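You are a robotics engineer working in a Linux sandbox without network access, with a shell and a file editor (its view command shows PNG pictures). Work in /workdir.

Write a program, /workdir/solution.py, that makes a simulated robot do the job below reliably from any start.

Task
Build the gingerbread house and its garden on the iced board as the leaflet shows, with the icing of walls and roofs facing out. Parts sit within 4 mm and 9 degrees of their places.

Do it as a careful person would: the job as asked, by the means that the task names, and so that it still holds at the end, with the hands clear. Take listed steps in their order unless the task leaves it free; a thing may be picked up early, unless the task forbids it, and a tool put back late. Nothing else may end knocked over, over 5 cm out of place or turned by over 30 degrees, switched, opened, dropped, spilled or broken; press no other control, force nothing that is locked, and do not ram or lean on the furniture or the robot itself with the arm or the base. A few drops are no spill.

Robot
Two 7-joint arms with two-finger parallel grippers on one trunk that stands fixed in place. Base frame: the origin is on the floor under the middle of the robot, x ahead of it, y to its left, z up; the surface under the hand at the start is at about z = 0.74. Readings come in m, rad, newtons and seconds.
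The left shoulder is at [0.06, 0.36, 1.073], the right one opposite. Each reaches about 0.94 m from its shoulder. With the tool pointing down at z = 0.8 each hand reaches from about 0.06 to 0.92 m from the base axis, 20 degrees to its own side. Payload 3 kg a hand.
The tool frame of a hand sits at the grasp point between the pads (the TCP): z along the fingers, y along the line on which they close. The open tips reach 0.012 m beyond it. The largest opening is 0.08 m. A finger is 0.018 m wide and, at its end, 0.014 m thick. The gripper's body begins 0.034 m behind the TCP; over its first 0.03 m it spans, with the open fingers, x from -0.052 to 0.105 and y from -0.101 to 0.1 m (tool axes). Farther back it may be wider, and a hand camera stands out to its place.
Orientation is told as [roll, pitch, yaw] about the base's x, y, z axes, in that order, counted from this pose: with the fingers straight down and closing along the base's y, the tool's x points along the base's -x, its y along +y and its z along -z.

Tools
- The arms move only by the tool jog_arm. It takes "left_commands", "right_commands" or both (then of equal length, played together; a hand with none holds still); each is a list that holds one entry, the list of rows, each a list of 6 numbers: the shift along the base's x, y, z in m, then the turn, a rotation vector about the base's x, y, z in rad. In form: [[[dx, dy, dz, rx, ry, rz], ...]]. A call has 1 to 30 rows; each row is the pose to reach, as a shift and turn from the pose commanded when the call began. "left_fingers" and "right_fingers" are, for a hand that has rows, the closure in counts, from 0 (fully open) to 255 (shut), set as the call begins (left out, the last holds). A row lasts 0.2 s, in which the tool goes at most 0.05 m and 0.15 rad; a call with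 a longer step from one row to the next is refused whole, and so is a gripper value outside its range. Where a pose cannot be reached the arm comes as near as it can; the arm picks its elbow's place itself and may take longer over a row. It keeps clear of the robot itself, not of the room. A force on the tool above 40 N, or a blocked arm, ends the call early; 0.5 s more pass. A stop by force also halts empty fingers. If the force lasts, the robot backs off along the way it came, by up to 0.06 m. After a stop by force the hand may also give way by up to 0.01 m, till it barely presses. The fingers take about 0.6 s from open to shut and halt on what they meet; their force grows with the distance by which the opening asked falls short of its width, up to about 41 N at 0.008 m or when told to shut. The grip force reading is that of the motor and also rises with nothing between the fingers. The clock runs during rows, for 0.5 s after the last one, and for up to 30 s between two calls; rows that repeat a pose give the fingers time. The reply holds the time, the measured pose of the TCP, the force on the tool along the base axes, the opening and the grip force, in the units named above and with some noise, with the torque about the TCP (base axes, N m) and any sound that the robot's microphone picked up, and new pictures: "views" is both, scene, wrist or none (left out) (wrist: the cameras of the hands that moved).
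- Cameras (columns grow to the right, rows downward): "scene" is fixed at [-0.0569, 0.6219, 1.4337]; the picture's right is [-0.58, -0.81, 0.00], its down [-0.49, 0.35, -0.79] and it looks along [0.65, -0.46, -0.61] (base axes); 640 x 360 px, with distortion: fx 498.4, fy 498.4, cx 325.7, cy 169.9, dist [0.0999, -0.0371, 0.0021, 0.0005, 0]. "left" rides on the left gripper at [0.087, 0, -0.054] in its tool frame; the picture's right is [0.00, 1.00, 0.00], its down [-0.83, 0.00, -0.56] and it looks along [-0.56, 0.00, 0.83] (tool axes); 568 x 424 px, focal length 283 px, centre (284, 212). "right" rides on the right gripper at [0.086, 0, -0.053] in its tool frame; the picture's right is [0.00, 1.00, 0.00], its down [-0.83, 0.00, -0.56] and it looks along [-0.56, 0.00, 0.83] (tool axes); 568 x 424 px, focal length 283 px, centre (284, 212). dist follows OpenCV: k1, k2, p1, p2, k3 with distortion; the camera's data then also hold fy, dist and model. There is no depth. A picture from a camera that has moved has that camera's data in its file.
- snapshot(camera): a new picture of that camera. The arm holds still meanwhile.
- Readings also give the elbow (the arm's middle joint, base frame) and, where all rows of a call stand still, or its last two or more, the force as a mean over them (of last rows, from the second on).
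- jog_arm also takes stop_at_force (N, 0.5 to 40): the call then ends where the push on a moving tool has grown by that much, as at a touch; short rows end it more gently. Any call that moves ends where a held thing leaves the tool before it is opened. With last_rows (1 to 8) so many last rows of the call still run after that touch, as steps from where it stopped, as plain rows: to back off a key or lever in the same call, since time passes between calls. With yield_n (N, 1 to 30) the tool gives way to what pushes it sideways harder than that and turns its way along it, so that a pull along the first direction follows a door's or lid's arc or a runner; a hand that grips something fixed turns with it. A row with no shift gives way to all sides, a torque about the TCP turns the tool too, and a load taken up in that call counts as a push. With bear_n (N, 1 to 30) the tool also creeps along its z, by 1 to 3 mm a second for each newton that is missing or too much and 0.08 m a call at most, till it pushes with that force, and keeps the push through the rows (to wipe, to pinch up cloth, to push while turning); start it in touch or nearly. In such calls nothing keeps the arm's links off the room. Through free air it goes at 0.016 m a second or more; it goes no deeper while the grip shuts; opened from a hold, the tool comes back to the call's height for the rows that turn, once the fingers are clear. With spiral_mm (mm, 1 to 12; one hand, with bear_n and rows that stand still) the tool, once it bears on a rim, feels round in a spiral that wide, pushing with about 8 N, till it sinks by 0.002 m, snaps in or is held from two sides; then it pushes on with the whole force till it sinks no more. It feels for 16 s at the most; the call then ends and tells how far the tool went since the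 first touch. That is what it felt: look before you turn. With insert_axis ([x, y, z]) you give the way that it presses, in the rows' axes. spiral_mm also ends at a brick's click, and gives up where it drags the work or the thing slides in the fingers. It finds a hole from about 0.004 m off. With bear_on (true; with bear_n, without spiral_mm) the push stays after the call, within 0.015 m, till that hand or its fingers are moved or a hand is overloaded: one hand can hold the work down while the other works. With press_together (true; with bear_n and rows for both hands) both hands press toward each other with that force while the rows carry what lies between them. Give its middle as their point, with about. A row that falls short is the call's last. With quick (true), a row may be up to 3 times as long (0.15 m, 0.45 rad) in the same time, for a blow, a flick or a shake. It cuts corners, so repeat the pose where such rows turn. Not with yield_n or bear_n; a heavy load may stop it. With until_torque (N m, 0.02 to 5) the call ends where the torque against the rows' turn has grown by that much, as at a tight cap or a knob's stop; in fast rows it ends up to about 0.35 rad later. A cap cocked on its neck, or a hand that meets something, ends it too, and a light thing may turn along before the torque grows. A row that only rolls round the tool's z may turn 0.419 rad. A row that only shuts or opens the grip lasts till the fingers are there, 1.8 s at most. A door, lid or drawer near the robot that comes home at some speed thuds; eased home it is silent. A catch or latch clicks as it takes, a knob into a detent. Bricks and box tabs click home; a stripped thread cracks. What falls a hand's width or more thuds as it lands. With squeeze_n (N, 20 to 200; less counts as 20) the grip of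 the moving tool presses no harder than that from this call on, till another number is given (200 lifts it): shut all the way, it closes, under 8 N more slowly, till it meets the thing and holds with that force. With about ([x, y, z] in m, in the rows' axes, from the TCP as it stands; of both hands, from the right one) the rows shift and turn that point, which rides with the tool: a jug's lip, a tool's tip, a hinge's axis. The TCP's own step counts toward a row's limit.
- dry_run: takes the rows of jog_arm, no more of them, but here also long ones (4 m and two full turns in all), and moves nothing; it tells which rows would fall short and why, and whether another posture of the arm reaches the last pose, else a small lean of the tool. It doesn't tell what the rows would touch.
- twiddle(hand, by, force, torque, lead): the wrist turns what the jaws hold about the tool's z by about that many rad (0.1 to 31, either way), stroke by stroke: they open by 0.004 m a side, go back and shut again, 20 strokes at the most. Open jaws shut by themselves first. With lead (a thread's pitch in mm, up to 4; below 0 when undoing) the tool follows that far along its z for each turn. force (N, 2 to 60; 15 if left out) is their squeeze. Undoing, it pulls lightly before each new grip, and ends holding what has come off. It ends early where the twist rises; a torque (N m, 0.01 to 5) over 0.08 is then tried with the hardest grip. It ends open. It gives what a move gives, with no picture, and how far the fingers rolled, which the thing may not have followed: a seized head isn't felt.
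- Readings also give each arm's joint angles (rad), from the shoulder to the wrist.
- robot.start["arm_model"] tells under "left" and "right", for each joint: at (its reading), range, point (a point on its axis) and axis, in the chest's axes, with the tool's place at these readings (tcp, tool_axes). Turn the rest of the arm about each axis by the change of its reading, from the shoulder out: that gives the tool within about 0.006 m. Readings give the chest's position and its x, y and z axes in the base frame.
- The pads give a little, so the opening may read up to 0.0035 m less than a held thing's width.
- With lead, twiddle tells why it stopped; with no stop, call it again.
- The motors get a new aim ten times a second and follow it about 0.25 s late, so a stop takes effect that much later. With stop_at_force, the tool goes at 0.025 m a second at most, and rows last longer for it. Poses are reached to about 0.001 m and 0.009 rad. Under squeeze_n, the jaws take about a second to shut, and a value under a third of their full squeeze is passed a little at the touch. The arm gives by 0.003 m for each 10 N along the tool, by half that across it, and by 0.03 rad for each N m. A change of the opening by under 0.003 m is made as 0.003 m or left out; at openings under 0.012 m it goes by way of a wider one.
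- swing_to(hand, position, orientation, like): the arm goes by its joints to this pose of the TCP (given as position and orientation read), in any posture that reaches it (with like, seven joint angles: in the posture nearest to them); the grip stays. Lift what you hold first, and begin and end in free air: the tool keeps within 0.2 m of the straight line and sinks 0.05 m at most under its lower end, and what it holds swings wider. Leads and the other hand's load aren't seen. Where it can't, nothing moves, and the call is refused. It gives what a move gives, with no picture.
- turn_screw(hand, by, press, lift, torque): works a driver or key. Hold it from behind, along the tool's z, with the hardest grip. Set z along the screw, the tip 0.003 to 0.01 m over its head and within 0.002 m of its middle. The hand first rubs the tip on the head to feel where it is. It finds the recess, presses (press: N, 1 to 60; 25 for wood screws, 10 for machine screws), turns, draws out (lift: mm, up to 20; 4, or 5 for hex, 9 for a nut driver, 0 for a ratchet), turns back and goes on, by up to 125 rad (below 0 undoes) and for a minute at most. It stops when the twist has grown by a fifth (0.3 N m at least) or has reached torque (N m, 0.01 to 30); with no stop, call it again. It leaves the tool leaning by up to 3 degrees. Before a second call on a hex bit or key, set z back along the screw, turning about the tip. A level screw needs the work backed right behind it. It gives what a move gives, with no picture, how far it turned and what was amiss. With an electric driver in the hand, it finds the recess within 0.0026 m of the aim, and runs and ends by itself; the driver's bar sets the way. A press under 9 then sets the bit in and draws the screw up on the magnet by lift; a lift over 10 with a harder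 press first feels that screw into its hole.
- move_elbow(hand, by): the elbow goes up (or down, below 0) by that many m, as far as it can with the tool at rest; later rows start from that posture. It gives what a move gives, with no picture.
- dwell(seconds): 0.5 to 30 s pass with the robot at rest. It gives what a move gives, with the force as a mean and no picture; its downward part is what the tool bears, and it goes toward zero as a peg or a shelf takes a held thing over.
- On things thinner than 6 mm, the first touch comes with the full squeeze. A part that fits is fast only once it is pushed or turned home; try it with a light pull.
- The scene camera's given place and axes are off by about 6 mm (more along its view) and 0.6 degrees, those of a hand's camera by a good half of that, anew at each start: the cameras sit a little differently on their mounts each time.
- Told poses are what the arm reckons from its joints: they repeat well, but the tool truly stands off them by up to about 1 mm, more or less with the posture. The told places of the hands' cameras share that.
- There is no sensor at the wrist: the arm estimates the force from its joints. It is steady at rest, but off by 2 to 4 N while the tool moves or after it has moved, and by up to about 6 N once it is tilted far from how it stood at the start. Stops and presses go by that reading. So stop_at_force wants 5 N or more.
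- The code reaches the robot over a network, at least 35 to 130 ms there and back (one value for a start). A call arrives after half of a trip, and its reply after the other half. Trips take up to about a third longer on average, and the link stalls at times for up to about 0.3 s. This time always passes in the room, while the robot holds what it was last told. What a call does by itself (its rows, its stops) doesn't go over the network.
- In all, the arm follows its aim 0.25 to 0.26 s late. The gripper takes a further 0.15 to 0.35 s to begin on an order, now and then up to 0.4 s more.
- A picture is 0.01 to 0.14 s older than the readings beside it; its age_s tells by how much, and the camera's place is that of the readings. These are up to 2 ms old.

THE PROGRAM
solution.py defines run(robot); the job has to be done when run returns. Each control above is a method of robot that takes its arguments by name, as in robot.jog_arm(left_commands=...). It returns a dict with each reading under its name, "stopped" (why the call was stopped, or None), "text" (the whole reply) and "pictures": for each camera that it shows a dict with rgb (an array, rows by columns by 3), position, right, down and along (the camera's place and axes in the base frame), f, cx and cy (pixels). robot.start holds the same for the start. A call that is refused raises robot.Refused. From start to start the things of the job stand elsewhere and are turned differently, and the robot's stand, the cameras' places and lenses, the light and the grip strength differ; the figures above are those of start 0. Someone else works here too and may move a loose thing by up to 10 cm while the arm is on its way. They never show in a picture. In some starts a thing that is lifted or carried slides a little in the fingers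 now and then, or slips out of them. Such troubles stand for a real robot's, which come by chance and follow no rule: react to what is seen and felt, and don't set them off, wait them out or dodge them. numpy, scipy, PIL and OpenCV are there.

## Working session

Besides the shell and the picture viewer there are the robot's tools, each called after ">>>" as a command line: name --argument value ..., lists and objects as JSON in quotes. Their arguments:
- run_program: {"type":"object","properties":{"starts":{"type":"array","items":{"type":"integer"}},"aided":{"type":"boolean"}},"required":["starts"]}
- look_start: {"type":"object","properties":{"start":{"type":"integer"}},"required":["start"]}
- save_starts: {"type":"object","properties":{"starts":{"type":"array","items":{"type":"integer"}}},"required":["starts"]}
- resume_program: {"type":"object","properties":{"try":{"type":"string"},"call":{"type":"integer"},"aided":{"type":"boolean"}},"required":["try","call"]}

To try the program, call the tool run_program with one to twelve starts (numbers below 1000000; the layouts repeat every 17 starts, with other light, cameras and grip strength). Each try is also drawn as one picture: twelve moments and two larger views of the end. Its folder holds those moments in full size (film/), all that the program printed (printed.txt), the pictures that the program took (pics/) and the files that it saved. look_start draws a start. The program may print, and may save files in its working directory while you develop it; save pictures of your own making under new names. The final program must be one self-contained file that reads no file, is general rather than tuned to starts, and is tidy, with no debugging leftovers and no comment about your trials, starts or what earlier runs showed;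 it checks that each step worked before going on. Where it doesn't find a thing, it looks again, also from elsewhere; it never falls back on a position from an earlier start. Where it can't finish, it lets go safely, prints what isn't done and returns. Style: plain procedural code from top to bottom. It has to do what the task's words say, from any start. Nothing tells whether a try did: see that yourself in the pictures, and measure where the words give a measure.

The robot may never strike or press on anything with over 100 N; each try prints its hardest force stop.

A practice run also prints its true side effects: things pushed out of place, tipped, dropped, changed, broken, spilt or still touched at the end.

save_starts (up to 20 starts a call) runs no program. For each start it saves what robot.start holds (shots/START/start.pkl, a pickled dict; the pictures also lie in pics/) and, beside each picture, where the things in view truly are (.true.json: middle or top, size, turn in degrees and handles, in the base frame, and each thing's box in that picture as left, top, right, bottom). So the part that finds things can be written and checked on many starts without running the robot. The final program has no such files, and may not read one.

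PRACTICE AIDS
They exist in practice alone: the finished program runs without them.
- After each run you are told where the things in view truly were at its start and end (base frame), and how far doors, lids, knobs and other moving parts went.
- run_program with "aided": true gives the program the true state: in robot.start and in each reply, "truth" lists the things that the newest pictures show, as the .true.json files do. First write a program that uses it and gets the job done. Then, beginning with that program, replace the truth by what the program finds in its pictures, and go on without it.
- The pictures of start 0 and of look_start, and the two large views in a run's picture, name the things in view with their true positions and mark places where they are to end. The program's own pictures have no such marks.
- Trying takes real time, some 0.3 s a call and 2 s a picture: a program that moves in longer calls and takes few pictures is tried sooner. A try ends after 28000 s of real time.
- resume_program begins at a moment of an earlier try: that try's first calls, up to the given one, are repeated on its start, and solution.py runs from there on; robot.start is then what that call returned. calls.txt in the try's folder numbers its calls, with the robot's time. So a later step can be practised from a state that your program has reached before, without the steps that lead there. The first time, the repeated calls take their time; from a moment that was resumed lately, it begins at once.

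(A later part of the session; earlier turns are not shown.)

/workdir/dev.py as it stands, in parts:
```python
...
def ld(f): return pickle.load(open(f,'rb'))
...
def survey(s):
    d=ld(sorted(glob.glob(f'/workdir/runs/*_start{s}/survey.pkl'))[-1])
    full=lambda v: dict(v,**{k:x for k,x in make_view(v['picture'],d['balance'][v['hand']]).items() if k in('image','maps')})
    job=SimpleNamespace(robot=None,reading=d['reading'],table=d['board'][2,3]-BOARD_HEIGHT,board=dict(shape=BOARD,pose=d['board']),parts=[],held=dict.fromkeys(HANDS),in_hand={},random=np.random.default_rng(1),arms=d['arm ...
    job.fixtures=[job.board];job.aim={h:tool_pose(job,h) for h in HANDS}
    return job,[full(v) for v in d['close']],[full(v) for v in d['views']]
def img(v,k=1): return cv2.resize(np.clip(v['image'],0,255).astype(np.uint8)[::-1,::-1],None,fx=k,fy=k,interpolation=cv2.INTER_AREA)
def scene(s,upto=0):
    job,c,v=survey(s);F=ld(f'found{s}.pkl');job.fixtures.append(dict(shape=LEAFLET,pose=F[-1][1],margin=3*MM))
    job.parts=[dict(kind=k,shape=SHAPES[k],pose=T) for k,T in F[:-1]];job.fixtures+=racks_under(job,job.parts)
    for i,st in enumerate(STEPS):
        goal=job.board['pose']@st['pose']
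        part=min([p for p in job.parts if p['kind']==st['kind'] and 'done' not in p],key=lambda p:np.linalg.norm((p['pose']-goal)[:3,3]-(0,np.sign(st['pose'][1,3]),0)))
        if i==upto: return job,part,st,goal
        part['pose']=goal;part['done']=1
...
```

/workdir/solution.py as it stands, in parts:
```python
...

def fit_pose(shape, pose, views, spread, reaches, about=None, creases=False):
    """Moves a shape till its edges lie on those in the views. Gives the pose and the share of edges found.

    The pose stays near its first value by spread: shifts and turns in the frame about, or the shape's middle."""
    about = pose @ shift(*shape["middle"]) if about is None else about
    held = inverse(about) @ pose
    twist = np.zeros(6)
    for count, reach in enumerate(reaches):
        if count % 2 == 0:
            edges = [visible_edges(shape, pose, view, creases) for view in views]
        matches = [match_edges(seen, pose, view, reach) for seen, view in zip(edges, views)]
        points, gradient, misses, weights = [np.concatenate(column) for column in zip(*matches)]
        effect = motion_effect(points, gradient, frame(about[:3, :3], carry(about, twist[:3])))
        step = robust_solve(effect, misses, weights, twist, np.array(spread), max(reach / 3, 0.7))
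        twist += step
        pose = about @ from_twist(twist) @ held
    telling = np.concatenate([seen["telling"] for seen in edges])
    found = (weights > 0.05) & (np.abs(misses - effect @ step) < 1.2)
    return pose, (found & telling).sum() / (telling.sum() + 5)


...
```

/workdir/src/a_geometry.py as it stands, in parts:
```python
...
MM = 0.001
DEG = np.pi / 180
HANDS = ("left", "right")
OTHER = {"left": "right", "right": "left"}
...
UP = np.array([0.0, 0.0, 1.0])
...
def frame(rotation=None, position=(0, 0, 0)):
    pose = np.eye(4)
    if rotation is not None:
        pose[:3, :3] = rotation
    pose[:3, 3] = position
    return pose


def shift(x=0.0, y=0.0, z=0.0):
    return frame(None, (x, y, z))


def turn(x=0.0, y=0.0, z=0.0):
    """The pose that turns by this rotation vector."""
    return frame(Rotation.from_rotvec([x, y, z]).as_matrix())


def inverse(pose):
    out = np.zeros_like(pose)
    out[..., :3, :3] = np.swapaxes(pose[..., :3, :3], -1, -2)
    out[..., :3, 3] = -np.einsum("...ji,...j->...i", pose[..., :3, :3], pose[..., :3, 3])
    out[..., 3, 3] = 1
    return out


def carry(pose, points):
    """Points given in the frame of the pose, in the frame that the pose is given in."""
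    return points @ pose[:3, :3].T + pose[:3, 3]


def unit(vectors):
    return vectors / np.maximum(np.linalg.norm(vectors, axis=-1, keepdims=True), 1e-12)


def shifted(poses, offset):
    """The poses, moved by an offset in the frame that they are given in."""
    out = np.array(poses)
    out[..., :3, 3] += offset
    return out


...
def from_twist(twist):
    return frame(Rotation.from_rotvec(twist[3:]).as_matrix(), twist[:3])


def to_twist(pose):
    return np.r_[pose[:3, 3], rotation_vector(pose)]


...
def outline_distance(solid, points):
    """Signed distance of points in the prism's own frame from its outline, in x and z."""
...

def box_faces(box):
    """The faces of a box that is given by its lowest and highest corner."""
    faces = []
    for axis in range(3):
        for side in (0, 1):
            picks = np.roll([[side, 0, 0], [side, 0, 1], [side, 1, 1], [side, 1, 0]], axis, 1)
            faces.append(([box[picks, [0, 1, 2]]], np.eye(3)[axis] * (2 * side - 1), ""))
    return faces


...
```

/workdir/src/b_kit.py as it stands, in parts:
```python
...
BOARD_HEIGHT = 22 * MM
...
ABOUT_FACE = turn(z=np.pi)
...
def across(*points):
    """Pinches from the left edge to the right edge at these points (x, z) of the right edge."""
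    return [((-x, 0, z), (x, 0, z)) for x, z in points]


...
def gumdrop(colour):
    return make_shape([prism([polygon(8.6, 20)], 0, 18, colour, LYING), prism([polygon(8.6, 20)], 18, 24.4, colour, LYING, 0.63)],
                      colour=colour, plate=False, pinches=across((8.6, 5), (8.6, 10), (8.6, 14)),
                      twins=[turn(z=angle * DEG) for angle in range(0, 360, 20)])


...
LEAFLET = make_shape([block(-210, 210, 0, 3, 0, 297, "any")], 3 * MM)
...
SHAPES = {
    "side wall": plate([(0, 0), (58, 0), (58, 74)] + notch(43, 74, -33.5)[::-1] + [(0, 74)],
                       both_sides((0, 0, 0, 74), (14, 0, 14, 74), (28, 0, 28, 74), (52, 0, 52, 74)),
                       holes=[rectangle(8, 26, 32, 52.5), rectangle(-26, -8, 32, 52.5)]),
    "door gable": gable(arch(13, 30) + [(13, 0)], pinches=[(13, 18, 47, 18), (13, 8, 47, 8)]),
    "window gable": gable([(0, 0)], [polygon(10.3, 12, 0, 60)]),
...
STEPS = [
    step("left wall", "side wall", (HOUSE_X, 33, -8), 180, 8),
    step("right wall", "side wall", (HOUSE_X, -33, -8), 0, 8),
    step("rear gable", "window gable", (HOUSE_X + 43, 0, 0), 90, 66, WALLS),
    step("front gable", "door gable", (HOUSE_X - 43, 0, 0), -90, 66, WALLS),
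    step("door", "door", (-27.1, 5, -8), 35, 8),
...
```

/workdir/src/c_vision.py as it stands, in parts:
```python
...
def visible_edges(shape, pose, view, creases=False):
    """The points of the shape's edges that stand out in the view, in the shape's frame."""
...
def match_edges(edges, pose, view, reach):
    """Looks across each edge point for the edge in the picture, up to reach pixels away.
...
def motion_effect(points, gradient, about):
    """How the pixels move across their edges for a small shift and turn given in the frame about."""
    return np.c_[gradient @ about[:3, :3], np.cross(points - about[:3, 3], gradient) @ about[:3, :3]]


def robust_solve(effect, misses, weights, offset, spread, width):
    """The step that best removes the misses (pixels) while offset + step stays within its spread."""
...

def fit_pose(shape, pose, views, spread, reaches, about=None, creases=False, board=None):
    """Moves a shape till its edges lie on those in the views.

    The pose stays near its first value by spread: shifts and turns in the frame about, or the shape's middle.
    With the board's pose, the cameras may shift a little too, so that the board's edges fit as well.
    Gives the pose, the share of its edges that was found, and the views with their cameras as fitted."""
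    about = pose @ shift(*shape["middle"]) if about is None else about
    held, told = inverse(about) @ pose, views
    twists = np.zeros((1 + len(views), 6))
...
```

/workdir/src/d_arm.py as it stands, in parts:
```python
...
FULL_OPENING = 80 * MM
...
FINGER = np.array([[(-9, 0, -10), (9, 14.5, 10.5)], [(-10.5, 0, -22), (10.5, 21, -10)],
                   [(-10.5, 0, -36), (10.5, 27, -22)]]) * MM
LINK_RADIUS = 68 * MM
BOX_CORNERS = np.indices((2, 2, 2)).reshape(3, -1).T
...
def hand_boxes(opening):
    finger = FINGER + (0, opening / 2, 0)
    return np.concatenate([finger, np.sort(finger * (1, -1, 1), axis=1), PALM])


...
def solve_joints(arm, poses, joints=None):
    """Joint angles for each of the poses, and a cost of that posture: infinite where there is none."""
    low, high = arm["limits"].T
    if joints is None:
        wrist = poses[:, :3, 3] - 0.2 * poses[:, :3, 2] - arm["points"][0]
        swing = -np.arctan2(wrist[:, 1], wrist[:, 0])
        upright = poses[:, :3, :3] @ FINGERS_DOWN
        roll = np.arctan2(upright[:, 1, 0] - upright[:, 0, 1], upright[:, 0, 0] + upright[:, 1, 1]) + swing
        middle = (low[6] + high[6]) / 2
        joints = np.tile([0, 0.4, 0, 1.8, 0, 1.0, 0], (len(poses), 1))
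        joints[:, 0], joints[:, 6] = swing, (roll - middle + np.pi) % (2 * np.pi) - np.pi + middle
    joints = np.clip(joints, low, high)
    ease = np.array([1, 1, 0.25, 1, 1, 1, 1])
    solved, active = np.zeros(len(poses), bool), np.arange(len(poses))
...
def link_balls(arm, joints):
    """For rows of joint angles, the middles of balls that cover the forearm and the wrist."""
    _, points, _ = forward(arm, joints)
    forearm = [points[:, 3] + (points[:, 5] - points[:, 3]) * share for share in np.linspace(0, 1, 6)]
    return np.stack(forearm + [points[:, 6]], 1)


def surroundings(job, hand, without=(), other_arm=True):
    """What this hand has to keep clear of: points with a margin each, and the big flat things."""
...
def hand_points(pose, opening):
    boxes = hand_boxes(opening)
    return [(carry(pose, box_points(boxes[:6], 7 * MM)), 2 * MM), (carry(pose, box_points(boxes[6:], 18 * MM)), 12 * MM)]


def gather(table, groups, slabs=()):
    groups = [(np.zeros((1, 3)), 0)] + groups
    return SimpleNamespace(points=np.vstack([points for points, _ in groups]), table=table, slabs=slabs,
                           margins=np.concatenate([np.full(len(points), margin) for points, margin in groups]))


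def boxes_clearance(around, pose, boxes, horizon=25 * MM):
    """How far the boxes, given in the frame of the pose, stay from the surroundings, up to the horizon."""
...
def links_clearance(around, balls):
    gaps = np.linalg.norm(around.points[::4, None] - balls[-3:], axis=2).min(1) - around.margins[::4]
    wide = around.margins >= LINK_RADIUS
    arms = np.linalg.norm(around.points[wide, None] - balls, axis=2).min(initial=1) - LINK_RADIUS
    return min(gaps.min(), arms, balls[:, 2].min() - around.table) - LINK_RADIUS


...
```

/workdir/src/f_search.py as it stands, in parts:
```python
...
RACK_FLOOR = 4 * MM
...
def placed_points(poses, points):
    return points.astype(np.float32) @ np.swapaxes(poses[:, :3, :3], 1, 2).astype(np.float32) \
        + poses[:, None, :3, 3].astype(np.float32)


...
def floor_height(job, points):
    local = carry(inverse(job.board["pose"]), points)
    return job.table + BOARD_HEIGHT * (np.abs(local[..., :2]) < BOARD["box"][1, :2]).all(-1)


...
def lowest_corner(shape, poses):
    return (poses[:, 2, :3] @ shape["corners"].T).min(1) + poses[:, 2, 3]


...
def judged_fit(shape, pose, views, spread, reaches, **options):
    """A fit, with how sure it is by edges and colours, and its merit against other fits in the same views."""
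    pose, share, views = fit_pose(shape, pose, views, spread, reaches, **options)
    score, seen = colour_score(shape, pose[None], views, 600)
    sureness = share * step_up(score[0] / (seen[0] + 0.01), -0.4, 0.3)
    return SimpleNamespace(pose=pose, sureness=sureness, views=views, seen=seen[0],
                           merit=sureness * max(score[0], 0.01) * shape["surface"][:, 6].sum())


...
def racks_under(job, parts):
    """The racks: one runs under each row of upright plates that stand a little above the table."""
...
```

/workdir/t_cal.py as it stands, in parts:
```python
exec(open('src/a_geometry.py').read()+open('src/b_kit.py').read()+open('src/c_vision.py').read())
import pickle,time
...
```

```bash
cd /workdir && export OMP_NUM_THREADS=1 OPENBLAS_NUM_THREADS=1 && mkdir -p bak && cp -r src bak/src1 && python - <<'EOF'
import re
def sub(f,a,b,n=1):
    s=open(f).read();assert s.count(a)>=1,(f,a);open(f,'w').write(s.replace(a,b) if n==0 else s.replace(a,b,n))
s=open('src/c_vision.py').read()
i=s.index('def fit_pose(')
s=s[:i]+'''def fit_pose(shape, pose, views, spread, reaches, about=None, creases=False):
    """Moves a shape till its edges lie on those in the views.

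    The pose stays near its first value by spread: shifts and turns in the frame about, or the shape's middle.
    Gives the pose, the share of its edges that was found, and how many of their points were in sight."""
    about = pose @ shift(*shape["middle"]) if about is None else about
    held, twist = inverse(about) @ pose, np.zeros(6)
    for count, reach in enumerate(reaches):
        if count % 2 == 0:
            edges = [visible_edges(shape, pose, view, creases) for view in views]
        matches = [(*match_edges(seen, pose, view, reach), seen["telling"]) for seen, view in zip(edges, views)]
        points, gradient, misses, weights, strength, telling = [np.concatenate(column) for column in zip(*matches)]
        effect = motion_effect(points, gradient, shifted(about, about[:3, :3] @ twist[:3]))
        step = robust_solve(effect, misses, weights, twist, spread, max(reach / 3, 0.7))
        twist += step
        pose = about @ from_twist(twist) @ held
    found = (strength > 0.35) & (np.abs(misses - effect @ step) < 1.2)
    return pose, (found & telling).sum() / (telling.sum() + 5), telling.sum()
'''
open('src/c_vision.py','w').write(s)
sub('src/f_search.py','''    pose, share, views = fit_pose(shape, pose, views, spread, reaches, **options)''','''    pose, share, evidence = fit_pose(shape, pose, views, spread, reaches, **options)''')
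sub('src/f_search.py','views=views, seen=seen[0],','views=views, evidence=evidence,')
sub('src/b_kit.py','''colour=colour, plate=False, pinches=across((8.6, 5), (8.6, 10), (8.6, 14)),
                      twins=[turn(z=angle * DEG) for angle in range(0, 360, 20)])''','''colour=colour, plate=False, pinches=across((8.6, 8), (8.6, 14)),
                      twins=[turn(z=angle * DEG) for angle in range(0, 360, 18)])''')
sub('src/a_geometry.py','''def box_faces(box):''','''def is_round(shape):
    return len(shape["twins"]) > 2


def box_faces(box):''')
EOF
cat > src/g_plan.py <<'EOF'
# ---------------------------------------------------------------------------------------------------
# Choosing grips. A grip is the tool's pose in the part's frame. A stop is a pose of the part in which
# it is taken up or let go. A hold is a hand with a grip, at a stop.
# ---------------------------------------------------------------------------------------------------

STAND_OFF = 55 * MM               # how far back along the fingers a hand waits and looks before it grips
SPARE = 12 * MM                   # how much wider than the part the fingers open to take it
RELEASE = 7 * MM                  # and to let it go
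HOVER = 20 * MM                   # how far a carried part stays above the height from which it goes straight down
PAD = np.stack(np.meshgrid(np.linspace(-8, 8, 7), 0, np.linspace(-9, 9, 7)), -1).reshape(-1, 3) * MM


def tool_frames(closing):
    """The tool's rotations that close along this line, one for each way of coming at it."""
    first = unit(np.cross(closing, (0, 1, 0) if abs(closing[1]) < 0.9 else (1, 0, 0)))
    for angle in np.arange(0, 360, 15) * DEG:
        z = np.cos(angle) * first + np.sin(angle) * np.cross(closing, first)
        for y in (closing, -closing):
            yield np.c_[np.cross(y, z), y, z]


def face_grips(shape):
    """Grips on a plate's two faces, with their widths and costs."""
    solid = shape["solids"][0]
    for rotation in tool_frames(np.array([0.0, 1.0, 0.0])):
        local = (shape["skin"] - shape["middle"]) @ rotation
        for side in np.arange(-7, 8) * 9 * MM:
            strip = local[np.abs(local[:, 0] - side) < 6 * MM, 2]
            for depth in (2, 7, 13, 20) if len(strip) else ():
                grip = frame(rotation, shape["middle"] + rotation @ (side, 0, strip.min() + depth * MM))
                cover = np.mean(outline_distance(solid, carry(grip, PAD)) < 0)
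                if cover > 0.4:
                    yield grip, 6 * MM, 1.5 * (1 - cover) ** 2 + 0.025 * max(13 - depth, 0) + 10 * abs(grip[0, 3])


def pinch_grips(shape):
    """Grips on the shape's pinches, with their widths and costs."""
    for a, b in np.array(shape["pinches"]) * MM:
        on_rim = abs(a[1]) < MM and shape["box"][1, 1] < 4 * MM
        for rotation in tool_frames(unit(b - a)):
            depths = [(0, 3), (0, -1), (0, -4.5)] + [(-5, -5), (5, -5)] * (not on_rim)
            if on_rim and abs(rotation[1, 2]) > 0.6:
                slant = rotation[1, 0] * np.sign(rotation[1, 2])
                lowest = 10.5 * abs(rotation[1, 2]) + 9 * abs(slant)
                side = -6 * np.sign(slant) * (abs(slant) > 0.1)
                depths.append((side, (2.1 - lowest - side * slant) / abs(rotation[1, 2])))
            for side, depth in depths:
                grip = frame(rotation, (a + b) / 2 + rotation @ (side, 0, depth) * MM)
                lever = np.linalg.norm(np.cross((a + b) / 2 - shape["middle"], rotation[:, 1]))
                yield grip, np.linalg.norm(b - a), 0.8 * on_rim + 0.07 * (3 - depth) + 0.05 * abs(side) + 6 * lever


def grips_of(shape):
    """All grips in which the hand touches the shape with its pads only."""
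    if "grips" not in shape:
        own = SimpleNamespace(points=shape["skin"], margins=np.zeros(len(shape["skin"])), table=-1, slabs=())
        options = list(pinch_grips(shape)) + (list(face_grips(shape)) if shape["plate"] else [])
        shape["grips"] = [SimpleNamespace(grip=grip, width=width, cost=cost) for grip, width, cost in options
                          if boxes_clearance(own, grip, hand_boxes(width + 2 * MM), MM) > 0.4 * MM
                          and boxes_clearance(own, grip @ shift(z=-12 * MM), hand_boxes(width + SPARE), 2 * MM) > MM]
    return shape["grips"]


def make_stop(pose, rise, spare, cost=0, up=UP):
    return SimpleNamespace(pose=pose, rise=rise, up=up, lift=(rise + HOVER) * up, spare=spare, cost=cost)


def source_stops(job, part):
    """The poses in which the resting part can be taken. An upright plate may be tipped a little by the fingers."""
    pose, shape = part["pose"], part["shape"]
    rise = max([10 * MM] + [each["rise"] for each in STEPS if each["kind"] == part["kind"]
                            and np.linalg.norm((job.board["pose"] @ each["pose"] - pose)[:2, 3]) < 0.03])
    if is_round(shape):
        pose = pose @ turn(z=np.arctan2(-pose[2, 0], pose[2, 1]))
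        return [make_stop(pose @ twin, rise, SPARE) for twin in shape["twins"]]
    if not (shape["plate"] and pose[2, 2] > 0.93 and pose[2, 3] < job.table + BOARD_HEIGHT - 4 * MM):
        return [make_stop(pose, rise, SPARE)]
    lean = np.arctan2(pose[2, 1], pose[2, 2])
    stops = []
    for angle in np.array([0, -5, 5, -9, 9]) * DEG:
        tipped, change = pose @ turn(x=angle - lean), abs(angle - lean)
        spare = SPARE + 2 * change * shape["box"][1, 2]
        stops.append(make_stop(tipped, rise, spare, 0.1 * abs(angle) / DEG + 0.02 * change / DEG, tipped[:3, 2]))
    return stops


def goal_stops(shape, goal, rise):
    """The poses in which the part may be let go at its goal. A gumdrop may fall the last bit into its hole."""
    falls = (0, 2.5 * MM, 5 * MM) if is_round(shape) else (0,)
    return [make_stop(shifted(goal @ twin, fall * UP), rise - fall, RELEASE, 100 * fall + (k > 0 and shape["plate"]))
            for k, twin in enumerate(shape["twins"]) for fall in falls]


def waiting_stops(job, part, around):
    """Free places off the board where the part can wait: for a plate, where plates stood in the racks."""
    shape = part["shape"]
    if shape["plate"]:
        poses = [stand @ shift(x=along * MM) @ facing for stand in job.stands for along in (0, -12, 12)
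                 for facing in (np.eye(4), ABOUT_FACE)]
    else:
        rest = turn(x=-90 * DEG) if part["kind"] == "roof" else np.eye(4)
        spots = job.random.uniform((-0.14, -0.36, -np.pi), (0.05, 0.36, np.pi), (120, 3))
        poses = np.array([job.board["pose"] @ shift(x, y) @ turn(z=yaw) @ rest for x, y, yaw in spots if abs(y) > 0.18])
        poses[:, 2, 3] += job.table - lowest_corner(shape, poses)
    body = shape["box"][None] + ((0, 0, 10 * MM * shape["plate"]), (0, 0, 0))
    loose = SimpleNamespace(points=around.points, margins=around.margins, table=-1, slabs=around.slabs)
    return [make_stop(pose, 8 * MM * shape["plate"], RELEASE) for pose in poses
            if boxes_clearance(loose, pose, body) > (1.5 if shape["plate"] else 15) * MM]


def near(around, point, radius):
    keep = np.linalg.norm(around.points - point, axis=1) < radius + around.margins
    keep[0] = True
    return SimpleNamespace(points=around.points[keep], margins=around.margins[keep], table=around.table, slabs=around.slabs)


def stop_clearance(around, tool, width, stop):
    """The hand's clearance where it takes or leaves a part: on its way in and out, and while it lifts the part."""
    wide, shut = hand_boxes(width + stop.spare), hand_boxes(width)
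    tests = [(tool @ shift(z=-back), wide) for back in (0, 12 * MM, 30 * MM, STAND_OFF)]
    tests += [(shifted(tool, stop.lift * share), shut) for share in (0.25, 0.6, 1)]
    least = np.inf
    for pose, boxes in tests:
        least = min(least, boxes_clearance(around, pose, boxes, 8 * MM))
        if least < -MM:
            break
    return least


def holds_at(job, hand, grips, stops, around, needed=0.6 * MM):
    """For each of the grips that serves at one of the stops, the best such hold, under the grip's number."""
    tools = (np.array([stop.pose for stop in stops])[:, None] @ np.array([each.grip for each in grips])).reshape(-1, 4, 4)
    at, number = np.divmod(np.arange(len(tools)), len(grips))
    corners = placed_points(tools, hand_boxes(0)[:, BOX_CORNERS, [0, 1, 2]].reshape(-1, 3))
    keep = np.flatnonzero((tools[:, 2, 2] < 0.1) & (corners[..., 2] > floor_height(job, corners) + needed).all(1))
    cost, joints = np.full(len(tools), np.inf), np.zeros((len(tools), 7))
    joints[keep], strain = solve_joints(job.arms[hand], tools[keep])
    cost[keep] = np.array([stop.cost for stop in stops])[at[keep]] + 0.6 * strain + 0.7 * (1 + tools[keep, 2, 2])
    for moved in (tools @ shift(z=-STAND_OFF), shifted(tools, np.array([stop.lift for stop in stops])[at])):
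        keep = np.flatnonzero(np.isfinite(cost))
        cost[keep] += 0.1 * solve_joints(job.arms[hand], moved[keep], joints[keep])[1]
    for tool in job.setbacks[hand]:
        cost += (np.abs(tools - tool)[:, :3] < (0.35, 0.35, 0.35, 15 * MM)).all((1, 2))
    zones = [near(around, stop.pose[:3, 3], 0.35) for stop in stops]
    balls = link_balls(job.arms[hand], joints)
    holds, tried = {}, np.zeros(len(grips), int)
    for k in np.argsort(cost)[:np.isfinite(cost).sum()]:
        g, stop = number[k], stops[at[k]]
        if g in holds and (cost[k] + grips[g].cost > holds[g].cost or tried[g] > 4):
            continue
        gap = stop_clearance(zones[at[k]], tools[k], grips[g].width, stop)
        if gap > needed and links_clearance(zones[at[k]], balls[k]) > 5 * MM:
            tried[g] += 1
            total = cost[k] + grips[g].cost + 1.5 * (1 - gap / (8 * MM)) ** 3
            if g not in holds or total < holds[g].cost:
                holds[g] = SimpleNamespace(hand=hand, grip=grips[g].grip, width=grips[g].width, cost=total, stop=stop,
                                           joints=joints[k], gap=gap)
    return holds


def hands_fit_together(giver, taker):
    """Whether both hands have room on the part, also while the one comes and the other goes."""
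    if giver.grip[:3, 2] @ taker.grip[:3, 2] > 0.6:
        return False
    for still, moving in ((giver, taker), (taker, giver)):
        around = gather(-1, hand_points(still.grip, still.width + SPARE))
        boxes = hand_boxes(moving.width + SPARE)
        if any(boxes_clearance(around, moving.grip @ shift(z=-back), boxes, 5 * MM) < 3 * MM for back in (0, 0.02, STAND_OFF)):
            return False
    return True


def find_meeting(job, part, giver, taker, around):
    """A pose of the part, low over a free place, at which it can pass from one hold to the other."""
    if not hands_fit_together(giver, taker):
        return None
    shape, count = part["shape"], 6000
    poses = np.tile(np.eye(4), (count, 1, 1))
    poses[:, :3, :3] = Rotation.from_quat(job.random.normal(size=(count, 4))).as_matrix()
    spots = carry(job.board["pose"], job.random.uniform((-0.11, -0.32, 0.04), (0, 0.32, 0.24), (count, 3)))
    poses = shifted(poses, spots) @ shift(*-shape["middle"])
    fingers = {hold.hand: (poses @ hold.grip)[:, :3, 2] for hold in (giver, taker)}
    keep = (np.maximum(fingers["left"][:, 2], fingers["right"][:, 2]) < 0.25) & (fingers["left"][:, 1] < fingers["right"][:, 1])
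    poses, spots = poses[keep], spots[keep]
    standing = around.points[around.points[:, 2] > job.table + BOARD_HEIGHT + 4 * MM][::20]
    crowd = np.exp(-np.sum((spots[:, None, :2] - standing[:, :2]) ** 2, 2) / 0.07 ** 2).max(1, initial=0)
    cost, balls = 4 * (spots[:, 2] - job.table) + crowd, {}
    for hold in (giver, taker):
        joints, strain = solve_joints(job.arms[hold.hand], poses @ hold.grip)
        cost += strain + 0.3 * (1 + fingers[hold.hand][keep, 2])
        cost += 0.3 * solve_joints(job.arms[hold.hand], poses @ hold.grip @ shift(z=-STAND_OFF), joints)[1]
        balls[hold.hand] = link_balls(job.arms[hold.hand], joints)
    for k in np.argsort(cost)[:min(np.isfinite(cost).sum(), 60)]:
        gaps = [boxes_clearance(around, poses[k], shape["box"][None])]
        for hold, other in ((giver, taker), (taker, giver)):
            tool = poses[k] @ hold.grip
            arm = gather(job.table, [(balls[other.hand][k], LINK_RADIUS + 20 * MM)])
            for zone in (around, arm):
                gaps += [boxes_clearance(zone, tool @ shift(z=-back), hand_boxes(FULL_OPENING)) for back in (0, STAND_OFF)]
                gaps.append(links_clearance(zone, balls[hold.hand][k]))
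        if min(gaps) > 20 * MM:
            return poses[k]
    return None


def varied(holds, count):
    """The cheapest of the holds that differ clearly from each other."""
    kept = []
    for hold in sorted(holds, key=lambda each: each.cost):
        if len(kept) < count and not any(
                other.hand == hold.hand and (np.abs(other.grip - hold.grip)[:3] < (0.3, 0.3, 0.3, 14 * MM)).all() for other in kept):
            kept.append(hold)
    return kept


def carrying(job, starts, stops, around, needed=0.6 * MM):
    """The cheapest plan in which one of the holds takes the part to one of the stops, or None."""
    plans = []
    for hand in HANDS:
        own = [hold for hold in starts if hold.hand == hand]
        for number, last in holds_at(job, hand, own, stops, around, needed).items() if own and stops else ():
            plans.append(SimpleNamespace(first=own[number], last=last, cost=last.cost))
    return min(plans, key=lambda plan: plan.cost, default=None)


def by_way_of_a_rest(job, part, starts, ends, around):
    """The cheapest plan that sets the part down where one of the last holds can take it up, or None."""
    plans = []
    for stop in waiting_stops(job, part, around)[:60]:
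        plan = carrying(job, starts, [stop], around)
        again = plan and carrying(job, ends, source_stops(job, dict(part, pose=stop.pose)), around, 2 * MM)
        if again:
            plans.append((plan.cost + again.cost, plan))
    return min(plans, key=lambda pair: pair[0])[1] if plans else None


def by_passing(job, part, starts, ends, around):
    """The cheapest plan that passes the part from one of the first holds to one of the last, or None."""
    pairs = sorted(((a, b) for a in starts for b in ends if a.hand != b.hand), key=lambda pair: pair[0].cost + pair[1].cost)
    for giver, taker in pairs:
        meeting = find_meeting(job, part, giver, taker, around)
        if meeting is not None:
            return SimpleNamespace(first=giver, last=None, taker=taker, meeting=meeting)
    return None


def by_passing_twice(job, part, starts, ends, around):
    """A plan that passes the part to a hold from which it can be passed back to one of the last holds, or None."""
    for hand in HANDS:
        givers, takers = [[hold for hold in holds if hold.hand == hand][:12] for holds in (starts, ends)]
        between = [SimpleNamespace(hand=OTHER[hand], **vars(each)) for each in grips_of(part["shape"])]
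        for middle in varied(between, 200) if givers and takers else ():
            if any(hands_fit_together(giver, middle) for giver in givers) and by_passing(job, part, [middle], takers, around):
                plan = by_passing(job, part, givers, [middle], around)
                if plan:
                    return plan
    return None


def find_plan(job, part, stops):
    """The next leg of the part's way to one of the stops: a first hold, and a last hold or a meeting of the hands."""
    around = surroundings(job, "left", [part], other_arm=False)
    grips = grips_of(part["shape"])
    starts = [SimpleNamespace(hand=hand, grip=inverse(job.in_hand[hand]), width=job.width[hand], cost=0)
              for hand in HANDS if job.held[hand] is part]
    needed = -0.5 * MM if starts else 0.6 * MM
    starts = starts or [hold for hand in HANDS for hold in holds_at(job, hand, grips, source_stops(job, part), around).values()]
    direct = carrying(job, starts, stops, around, needed)
    if not starts or not stops or (direct and direct.cost < AWKWARD):
        return direct
    ends = varied([hold for hand in HANDS for hold in holds_at(job, hand, grips, stops, around).values()], 60)
    starts = varied(starts, 40)
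    return (by_way_of_a_rest(job, part, starts, ends, around) or direct or by_passing(job, part, starts, ends, around)
            or by_passing_twice(job, part, starts, ends, around))
EOF
python - <<'EOF'
def sub(f,a,b,n=1):
    s=open(f).read();assert s.count(a)>=1,(f,a);open(f,'w').write(s.replace(a,b) if n==0 else s.replace(a,b,n))
sub('src/g_plan.py','PAD = np','AWKWARD = 6                       # the cost from which a part is rather set down and taken anew\nPAD = np')
sub('src/d_arm.py','    finger = FINGER + (0, opening / 2, 0)','    finger = FINGER + (0, min(opening, FULL_OPENING) / 2, 0)')
sub('src/d_arm.py','''    low, high = arm["limits"].T
    if joints is None:''','''    low, high = arm["limits"].T
    if not len(poses):
        return np.zeros((0, 7)), np.zeros(0)
    if joints is None:''')
s=open('dev.py').read();i=s.index('def scene(')
s=s[:i]+'''def scene(s):
    job,c,v=survey(s);F=ld(f'found{s}.pkl');job.fixtures.append(dict(shape=LEAFLET,pose=F[-1][1],margin=3*MM))
    job.parts=[dict(kind=k,shape=SHAPES[k],pose=T) for k,T in F[:-1]];job.fixtures+=racks_under(job,job.parts)
    job.setbacks={h:[] for h in HANDS};job.stands=[];job.width={}
    return job
def desc(h,base=None):
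    T=(h.stop.pose if base is None else base)@h.grip
    return f"{h.hand[0]} w{h.width*1000:.0f} p{(h.grip[:3,3]*1000).round().astype(int)} z{T[:3,2].round(2)} c{h.cost:.1f}"+(f" g{h.gap*1000:.1f} s{h.stop.cost:.1f}" if hasattr(h,'gap') else '')
'''
open('dev.py','w').write(s)
EOF
cat > t10.py <<'EOF'
exec(open('dev.py').read())
import sys
for s in map(int,sys.argv[1:]):
    job=scene(s)
    for st in STEPS:
        goal=job.board['pose']@st['pose']
        part=min([p for p in job.parts if p['kind']==st['kind'] and 'done' not in p],key=lambda p:np.linalg.norm((p['pose']-goal)[:3,3]-(0,np.sign(st['pose'][1,3]),0)))
        if part['shape']['plate']: job.stands.append(shift(*part['pose'][:2,3],job.table+RACK_FLOOR)@turn(z=np.arctan2(part['pose'][1,0],part['pose'][0,0])))
        for leg in range(3):
            t0=time.time();stops=goal_stops(part['shape'],goal,st['rise']);P=find_plan(job,part,stops)
            print(s,st['name'][:14],f'{time.time()-t0:.0f}s',P and (desc(P.first)+' > '+(desc(P.last)[-40:] if P.last else 'MEET '+desc(P.taker,P.meeting)+str(carry(inverse(job.board['pose']),P.meeting[:3,3])))))
            if not P or not P.last or any(P.last.stop is x for x in stops): break
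            part['pose']=P.last.stop.pose;print('   rest',to_twist(part['pose']))
        part['pose']=goal;part['done']=1
EOF
(python t10.py 9 > o1 2>&1 &  python t10.py 14 > o2 2>&1; wait; cat o1 o2)
```

```text
9 left wall 10s l w6 p[-45   0  61] z[-0. -0. -1.] c0.8 g5.1 s0.0 > 5   0  61] z[-0.  0. -1.] c0.8 g8.0 s0.0
9 right wall 7s l w6 p[-34   0  61] z[-0.   -0.26 -0.97] c0.7 g7.5 s0.0 >  61] z[ 0.26 -0.   -0.97] c0.9 g8.0 s0.0
9 rear gable 6s r w6 p[ 1  0 90] z[ 0.14  0.5  -0.86] c1.4 g8.0 s1.1 >  90] z[ 0.    0.5  -0.87] c1.6 g8.0 s0.0
   rest [ 0.782 -0.033  0.743 -0.    -0.    -1.574]
9 rear gable 5s l w6 p[ 2  0 84] z[-0.   -0.5  -0.87] c0.2 g8.0 s0.0 >  84] z[ 0.    0.5  -0.87] c0.5 g8.0 s0.0
9 front gable 7s l w6 p[-1  0 84] z[-0.    0.27 -0.96] c0.4 g8.0 s0.0 >  84] z[ 0.    0.26 -0.97] c0.4 g8.0 s0.0
9 door 5s l w6 p[-7  0 45] z[ 0.01 -0.71 -0.71] c1.1 g8.0 s0.0 >  45] z[ 0.58  0.4  -0.71] c2.1 g2.8 s0.0
9 left roof 3s l w22 p[  0 -14  31] z[-0.  0. -1.] c0.7 g7.7 s0.0 >  31] z[-0.   -0.71 -0.71] c1.0 g8.0 s0.0
9 right roof 2s l w22 p[  3 -16  29] z[-0.26 -0.04 -0.97] c0.9 g7.4 s0.0 >  29] z[ 0.23  0.59 -0.77] c1.1 g8.0 s0.0
9 ridge 10s l w6 p[-18   0  36] z[ 0.   -0.01 -1.  ] c0.8 g8.0 s0.0 > 8   0  36] z[-0.  0. -1.] c0.9 g4.7 s0.0
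9 chimney 3s l w26 p[ 0  0 19] z[ 0.01  0.   -1.  ] c0.1 g8.0 s0.0 > [ 0  0 19] z[-0.  0. -1.] c0.1 g8.0 s0.0
9 tall fir foot 6s l w6 p[ 0  0 74] z[ 0.    0.03 -1.  ] c0.3 g8.0 s0.0 > [ 0  0 74] z[-0.  0. -1.] c0.3 g8.0 s0.0
9 short fir foot 4s r w6 p[11  0 33] z[-0.    0.5  -0.86] c0.3 g7.1 s0.0 >  33] z[ 0.    0.5  -0.87] c0.6 g8.0 s0.0
9 tall fir tip 4s l w37 p[ 0  0 63] z[ 0.26 -0.01 -0.97] c1.2 g8.0 s0.0 >  63] z[-0.   -0.26 -0.97] c2.3 g8.0 s1.0
9 short fir tip 2s r w32 p[ 0 -2 48] z[ 0.5   0.01 -0.87] c2.2 g8.0 s0.0 >  48] z[ 0.    0.5  -0.87] c2.6 g8.0 s0.0
9 left red gumdr 7s l w17 p[ 0  0 21] z[-0.04 -0.66 -0.75] c1.0 g7.8 s0.0 >  21] z[ 0.67  0.22 -0.71] c3.5 g1.8 s0.2
9 right red gumd 24s None
9 left yellow gu 10s r w17 p[ 0  4 20] z[ 0.09  0.24 -0.97] c0.9 g7.4 s0.0 >  20] z[ 0.25  0.08 -0.97] c1.6 g4.7 s0.5
9 right yellow g 2s r w17 p[ 0  1 18] z[ 0.29  0.09 -0.95] c0.6 g6.2 s0.0 >  18] z[ 0.25 -0.08 -0.97] c1.6 g2.9 s0.5
9 left fence 10s l w6 p[-9  0 27] z[-0.    0.02 -1.  ] c0.3 g8.0 s0.1 > [-9  0 27] z[-0.  0. -1.] c0.4 g6.1 s0.0
9 right fence 8s r w6 p[ 9  0 27] z[ 0.    0.01 -1.  ] c0.2 g8.0 s0.0 > [ 9  0 27] z[-0.  0. -1.] c0.2 g8.0 s0.0
14 left wall 10s l w6 p[-16   0  66] z[-0.   -0.49 -0.87] c0.3 g7.2 s0.0 >  66] z[-0.5   0.   -0.87] c0.4 g8.0 s0.0
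14 right wall 10s l w6 p[27  0 68] z[ 0.    0.26 -0.97] c0.6 g7.3 s0.0 >  68] z[-0.26  0.   -0.97] c0.6 g8.0 s0.0
14 rear gable 8s l w6 p[ 2  0 84] z[-0.01 -0.5  -0.87] c0.3 g8.0 s0.0 >  84] z[ 0.    0.5  -0.87] c0.4 g8.0 s0.0
14 front gable 9s l w6 p[ 0  0 83] z[ 0.    0.02 -1.  ] c0.0 g8.0 s0.0 > [ 0  0 83] z[ 0. -0. -1.] c0.0 g8.0 s0.0
14 door 4s l w6 p[-6  0 38] z[ 0.02 -0.86 -0.51] c2.5 g2.4 s0.7 >  38] z[ 0.71  0.49 -0.5 ] c3.4 g3.8 s0.0
14 left roof 3s l w22 p[  0 -17  29] z[-0.37  0.31 -0.87] c1.0 g6.8 s0.0 >  29] z[ 0.   -0.26 -0.97] c1.0 g8.0 s0.0
14 right roof 2s l w22 p[  0 -14  31] z[-0.01  0.   -1.  ] c0.6 g6.2 s0.0 >  31] z[ 0.    0.71 -0.71] c0.8 g8.0 s0.0
14 ridge 12s l w6 p[-18   0  36] z[-0.   -0.01 -1.  ] c1.2 g8.0 s0.0 > 8   0  36] z[ 0. -0. -1.] c1.3 g4.7 s0.0
14 chimney 3s l w26 p[ 0  0 19] z[-0.   -0.01 -1.  ] c0.0 g8.0 s0.0 > [ 0  0 19] z[ 0. -0. -1.] c0.0 g8.0 s0.0
14 tall fir foot 8s l w6 p[ 0  0 74] z[-0.  0. -1.] c0.3 g8.0 s0.0 > [ 0  0 74] z[ 0. -0. -1.] c0.3 g8.0 s0.0
14 short fir foot 7s r w6 p[ 9  0 45] z[ 0.    0.01 -1.  ] c0.4 g8.0 s0.0 > [ 9  0 45] z[ 0. -0. -1.] c0.4 g8.0 s0.0
14 tall fir tip 4s l w37 p[ 0  0 63] z[-0.26  0.01 -0.97] c1.4 g8.0 s0.0 >  63] z[ 0.   -0.26 -0.97] c1.5 g8.0 s0.0
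14 short fir tip 4s r w32 p[ 0  0 46] z[-0. -0. -1.] c1.2 g8.0 s0.0 > [ 0  0 46] z[ 0. -0. -1.] c1.4 g3.5 s0.0
14 left red gumdr 5s l w17 p[ 0  0 21] z[-0.63 -0.25 -0.74] c1.0 g7.8 s0.0 >  21] z[ 0.67  0.22 -0.71] c2.7 g1.8 s0.2
14 right red gumd 5s r w17 p[ 0 -2 21] z[-0.44 -0.07 -0.89] c1.0 g5.5 s0.0 >  21] z[ 0.5  -0.   -0.87] c2.4 g4.2 s0.5
14 left yellow gu 9s r w17 p[ 0  1 18] z[ 0.15  0.27 -0.95] c0.6 g6.6 s0.0 >  18] z[ 0.26 -0.   -0.97] c1.7 g2.9 s0.5
14 right yellow g 9s r w17 p[ 0  0 19] z[-0.01  0.05 -1.  ] c0.9 g8.0 s0.0 > [ 0  0 19] z[ 0. -0. -1.] c1.5 g5.0 s0.5
14 left fence 14s r w6 p[-2  0 29] z[ 0.   -0.25 -0.97] c0.3 g8.0 s0.1 >  29] z[ 0.   -0.26 -0.97] c0.6 g5.7 s0.0
14 right fence 10s l w6 p[-8  0 26] z[ 0.    0.25 -0.97] c0.3 g5.9 s0.1 >  26] z[ 0.    0.26 -0.97] c0.3 g5.5 s0.0
```

```bash
cd /workdir && export OMP_NUM_THREADS=1 OPENBLAS_NUM_THREADS=1 && cat >> dev.py <<'EOF'
def upto(s,n):
    job=scene(s)
    for i,st in enumerate(STEPS):
        goal=job.board['pose']@st['pose']
        part=min([p for p in job.parts if p['kind']==st['kind'] and 'done' not in p],key=lambda p:np.linalg.norm((p['pose']-goal)[:3,3]-(0,np.sign(st['pose'][1,3]),0)))
        if part['shape']['plate']: job.stands.append(shift(*part['pose'][:2,3],job.table+RACK_FLOOR)@turn(z=np.arctan2(part['pose'][1,0],part['pose'][0,0])))
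        if i==n: return job,part,st,goal
        part['pose']=goal;part['done']=1
EOF
cat > t11.py <<'EOF'
exec(open('dev.py').read())
for n in (13,14):
    job,part,st,goal=upto(9,n)
    shape=part['shape'];grips=grips_of(shape);print(len(grips),to_twist(part['pose']))
    around=surroundings(job,'left',[part],other_arm=False)
    for h in HANDS:
        a=holds_at(job,h,grips,source_stops(job,part),around);b=holds_at(job,h,grips,goal_stops(shape,goal,st['rise']),around)
        print(h,len(a),len(b),len(set(a)&set(b)))
        for x in varied(a.values(),2): print('  S',desc(x))
        for x in sorted(b.values(),key=lambda h:h.cost)[:5]: print('  E',desc(x),(x.stop.pose@x.grip)[:3,0].round(1),x.joints.round(1))
print(job.arms['left']['limits'].T)
EOF
python t11.py
```

```text
480 [ 0.632  0.672  0.74   0.061  0.033 -1.767]
left 70 2 2
  S l w17 p[ 0  0 15] z[ 0.02  0.06 -1.  ] c0.4 g5.0 s0.0
  S l w17 p[ 0  0 15] z[ 0.02  0.06 -1.  ] c0.4 g5.0 s0.0
  E l w17 p[ 0  0 21] z[ 0.67  0.22 -0.71] c3.3 g1.8 s0.2 [0.7 0.2 0.7] [ 0.6  0.7 -0.5  2.  -2.1  0.2 -0.4]
  E l w17 p[ 0  0 21] z[ 0.67  0.22 -0.71] c3.3 g1.8 s0.2 [0.7 0.2 0.7] [ 0.6  0.7 -0.5  2.  -2.1  0.2 -0.4]
right 0 4 0
  E r w17 p[ 0 -2 21] z[ 0.5  -0.   -0.87] c1.8 g4.2 s0.5 [-0.9  0.  -0.5] [ 0.8  1.3  0.   0.8 -0.6  0.7  1.2]
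  E r w17 p[ 0  2 21] z[ 0.5  -0.   -0.87] c1.8 g4.2 s0.5 [-0.9  0.  -0.5] [ 0.8  1.3  0.   0.8 -0.6  0.7  1.2]
  E r w17 p[ 0 -2 18] z[ 0.48  0.15 -0.87] c2.1 g1.3 s0.5 [-0.8 -0.3 -0.5] [ 0.8  1.2 -0.   1.  -0.5  0.5  0.9]
  E r w17 p[ 0  2 18] z[ 0.48  0.15 -0.87] c2.1 g1.3 s0.5 [-0.8 -0.3 -0.5] [ 0.8  1.2 -0.   1.  -0.5  0.5  0.9]
480 [ 0.652 -0.161  0.74  -0.016 -0.025  2.143]
left 52 4 0
  S l w17 p[ 0 -1 18] z[ 0.25  0.13 -0.96] c0.6 g6.0 s0.0
  S l w17 p[ 0  1 18] z[ 0.25  0.13 -0.96] c0.6 g6.0 s0.0
  E l w17 p[ 0 -2 18] z[ 0.41  0.29 -0.87] c2.9 g1.3 s0.5 [-0.7 -0.5 -0.5] [ 0.6  0.7 -0.3  2.  -0.9  0.3  1.9]
  E l w17 p[ 0  2 18] z[ 0.41  0.29 -0.87] c2.9 g1.3 s0.5 [-0.7 -0.5 -0.5] [ 0.6  0.7 -0.3  2.  -0.9  0.3  1.9]
  E l w17 p[ 0 -2 21] z[ 0.87 -0.   -0.5 ] c3.1 g4.8 s0.5 [ 0.5 -0.   0.9] [ 0.7  0.7 -0.3  2.  -2.7  0.6 -0. ]
  E l w17 p[ 0  2 21] z[ 0.87 -0.   -0.5 ] c3.1 g4.8 s0.5 [ 0.5 -0.   0.9] [ 0.7  0.7 -0.3  2.  -2.7  0.6 -0. ]
right 48 4 0
  S r w17 p[ 0  0 15] z[ 0.02  0.01 -1.  ] c0.5 g4.4 s0.0
  S r w17 p[ 0  0 15] z[ 0.02  0.01 -1.  ] c0.5 g4.4 s0.0
  E r w17 p[ 0 -2 21] z[ 0.5  -0.   -0.87] c1.7 g4.2 s0.5 [-0.9  0.  -0.5] [ 0.8  1.1 -0.1  1.2 -0.6  0.5  1.3]
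  E r w17 p[ 0  2 21] z[ 0.5  -0.   -0.87] c1.7 g4.2 s0.5 [-0.9  0.  -0.5] [ 0.8  1.1 -0.1  1.2 -0.6  0.5  1.3]
  E r w17 p[ 0  2 18] z[ 0.48 -0.16 -0.87] c2.1 g1.3 s0.5 [-0.8  0.3 -0.5] [ 0.8  1.1 -0.   1.1 -0.7  0.8  1.6]
  E r w17 p[ 0 -2 18] z[ 0.48 -0.16 -0.87] c2.1 g1.3 s0.5 [-0.8  0.3 -0.5] [ 0.8  1.1 -0.   1.1 -0.7  0.8  1.6]
[[-2.762 -1.628 -2.762  0.66  -2.762  0.2   -3.548]
 [ 2.762  1.628  2.762  2.937  2.762  3.024  1.977]]
```

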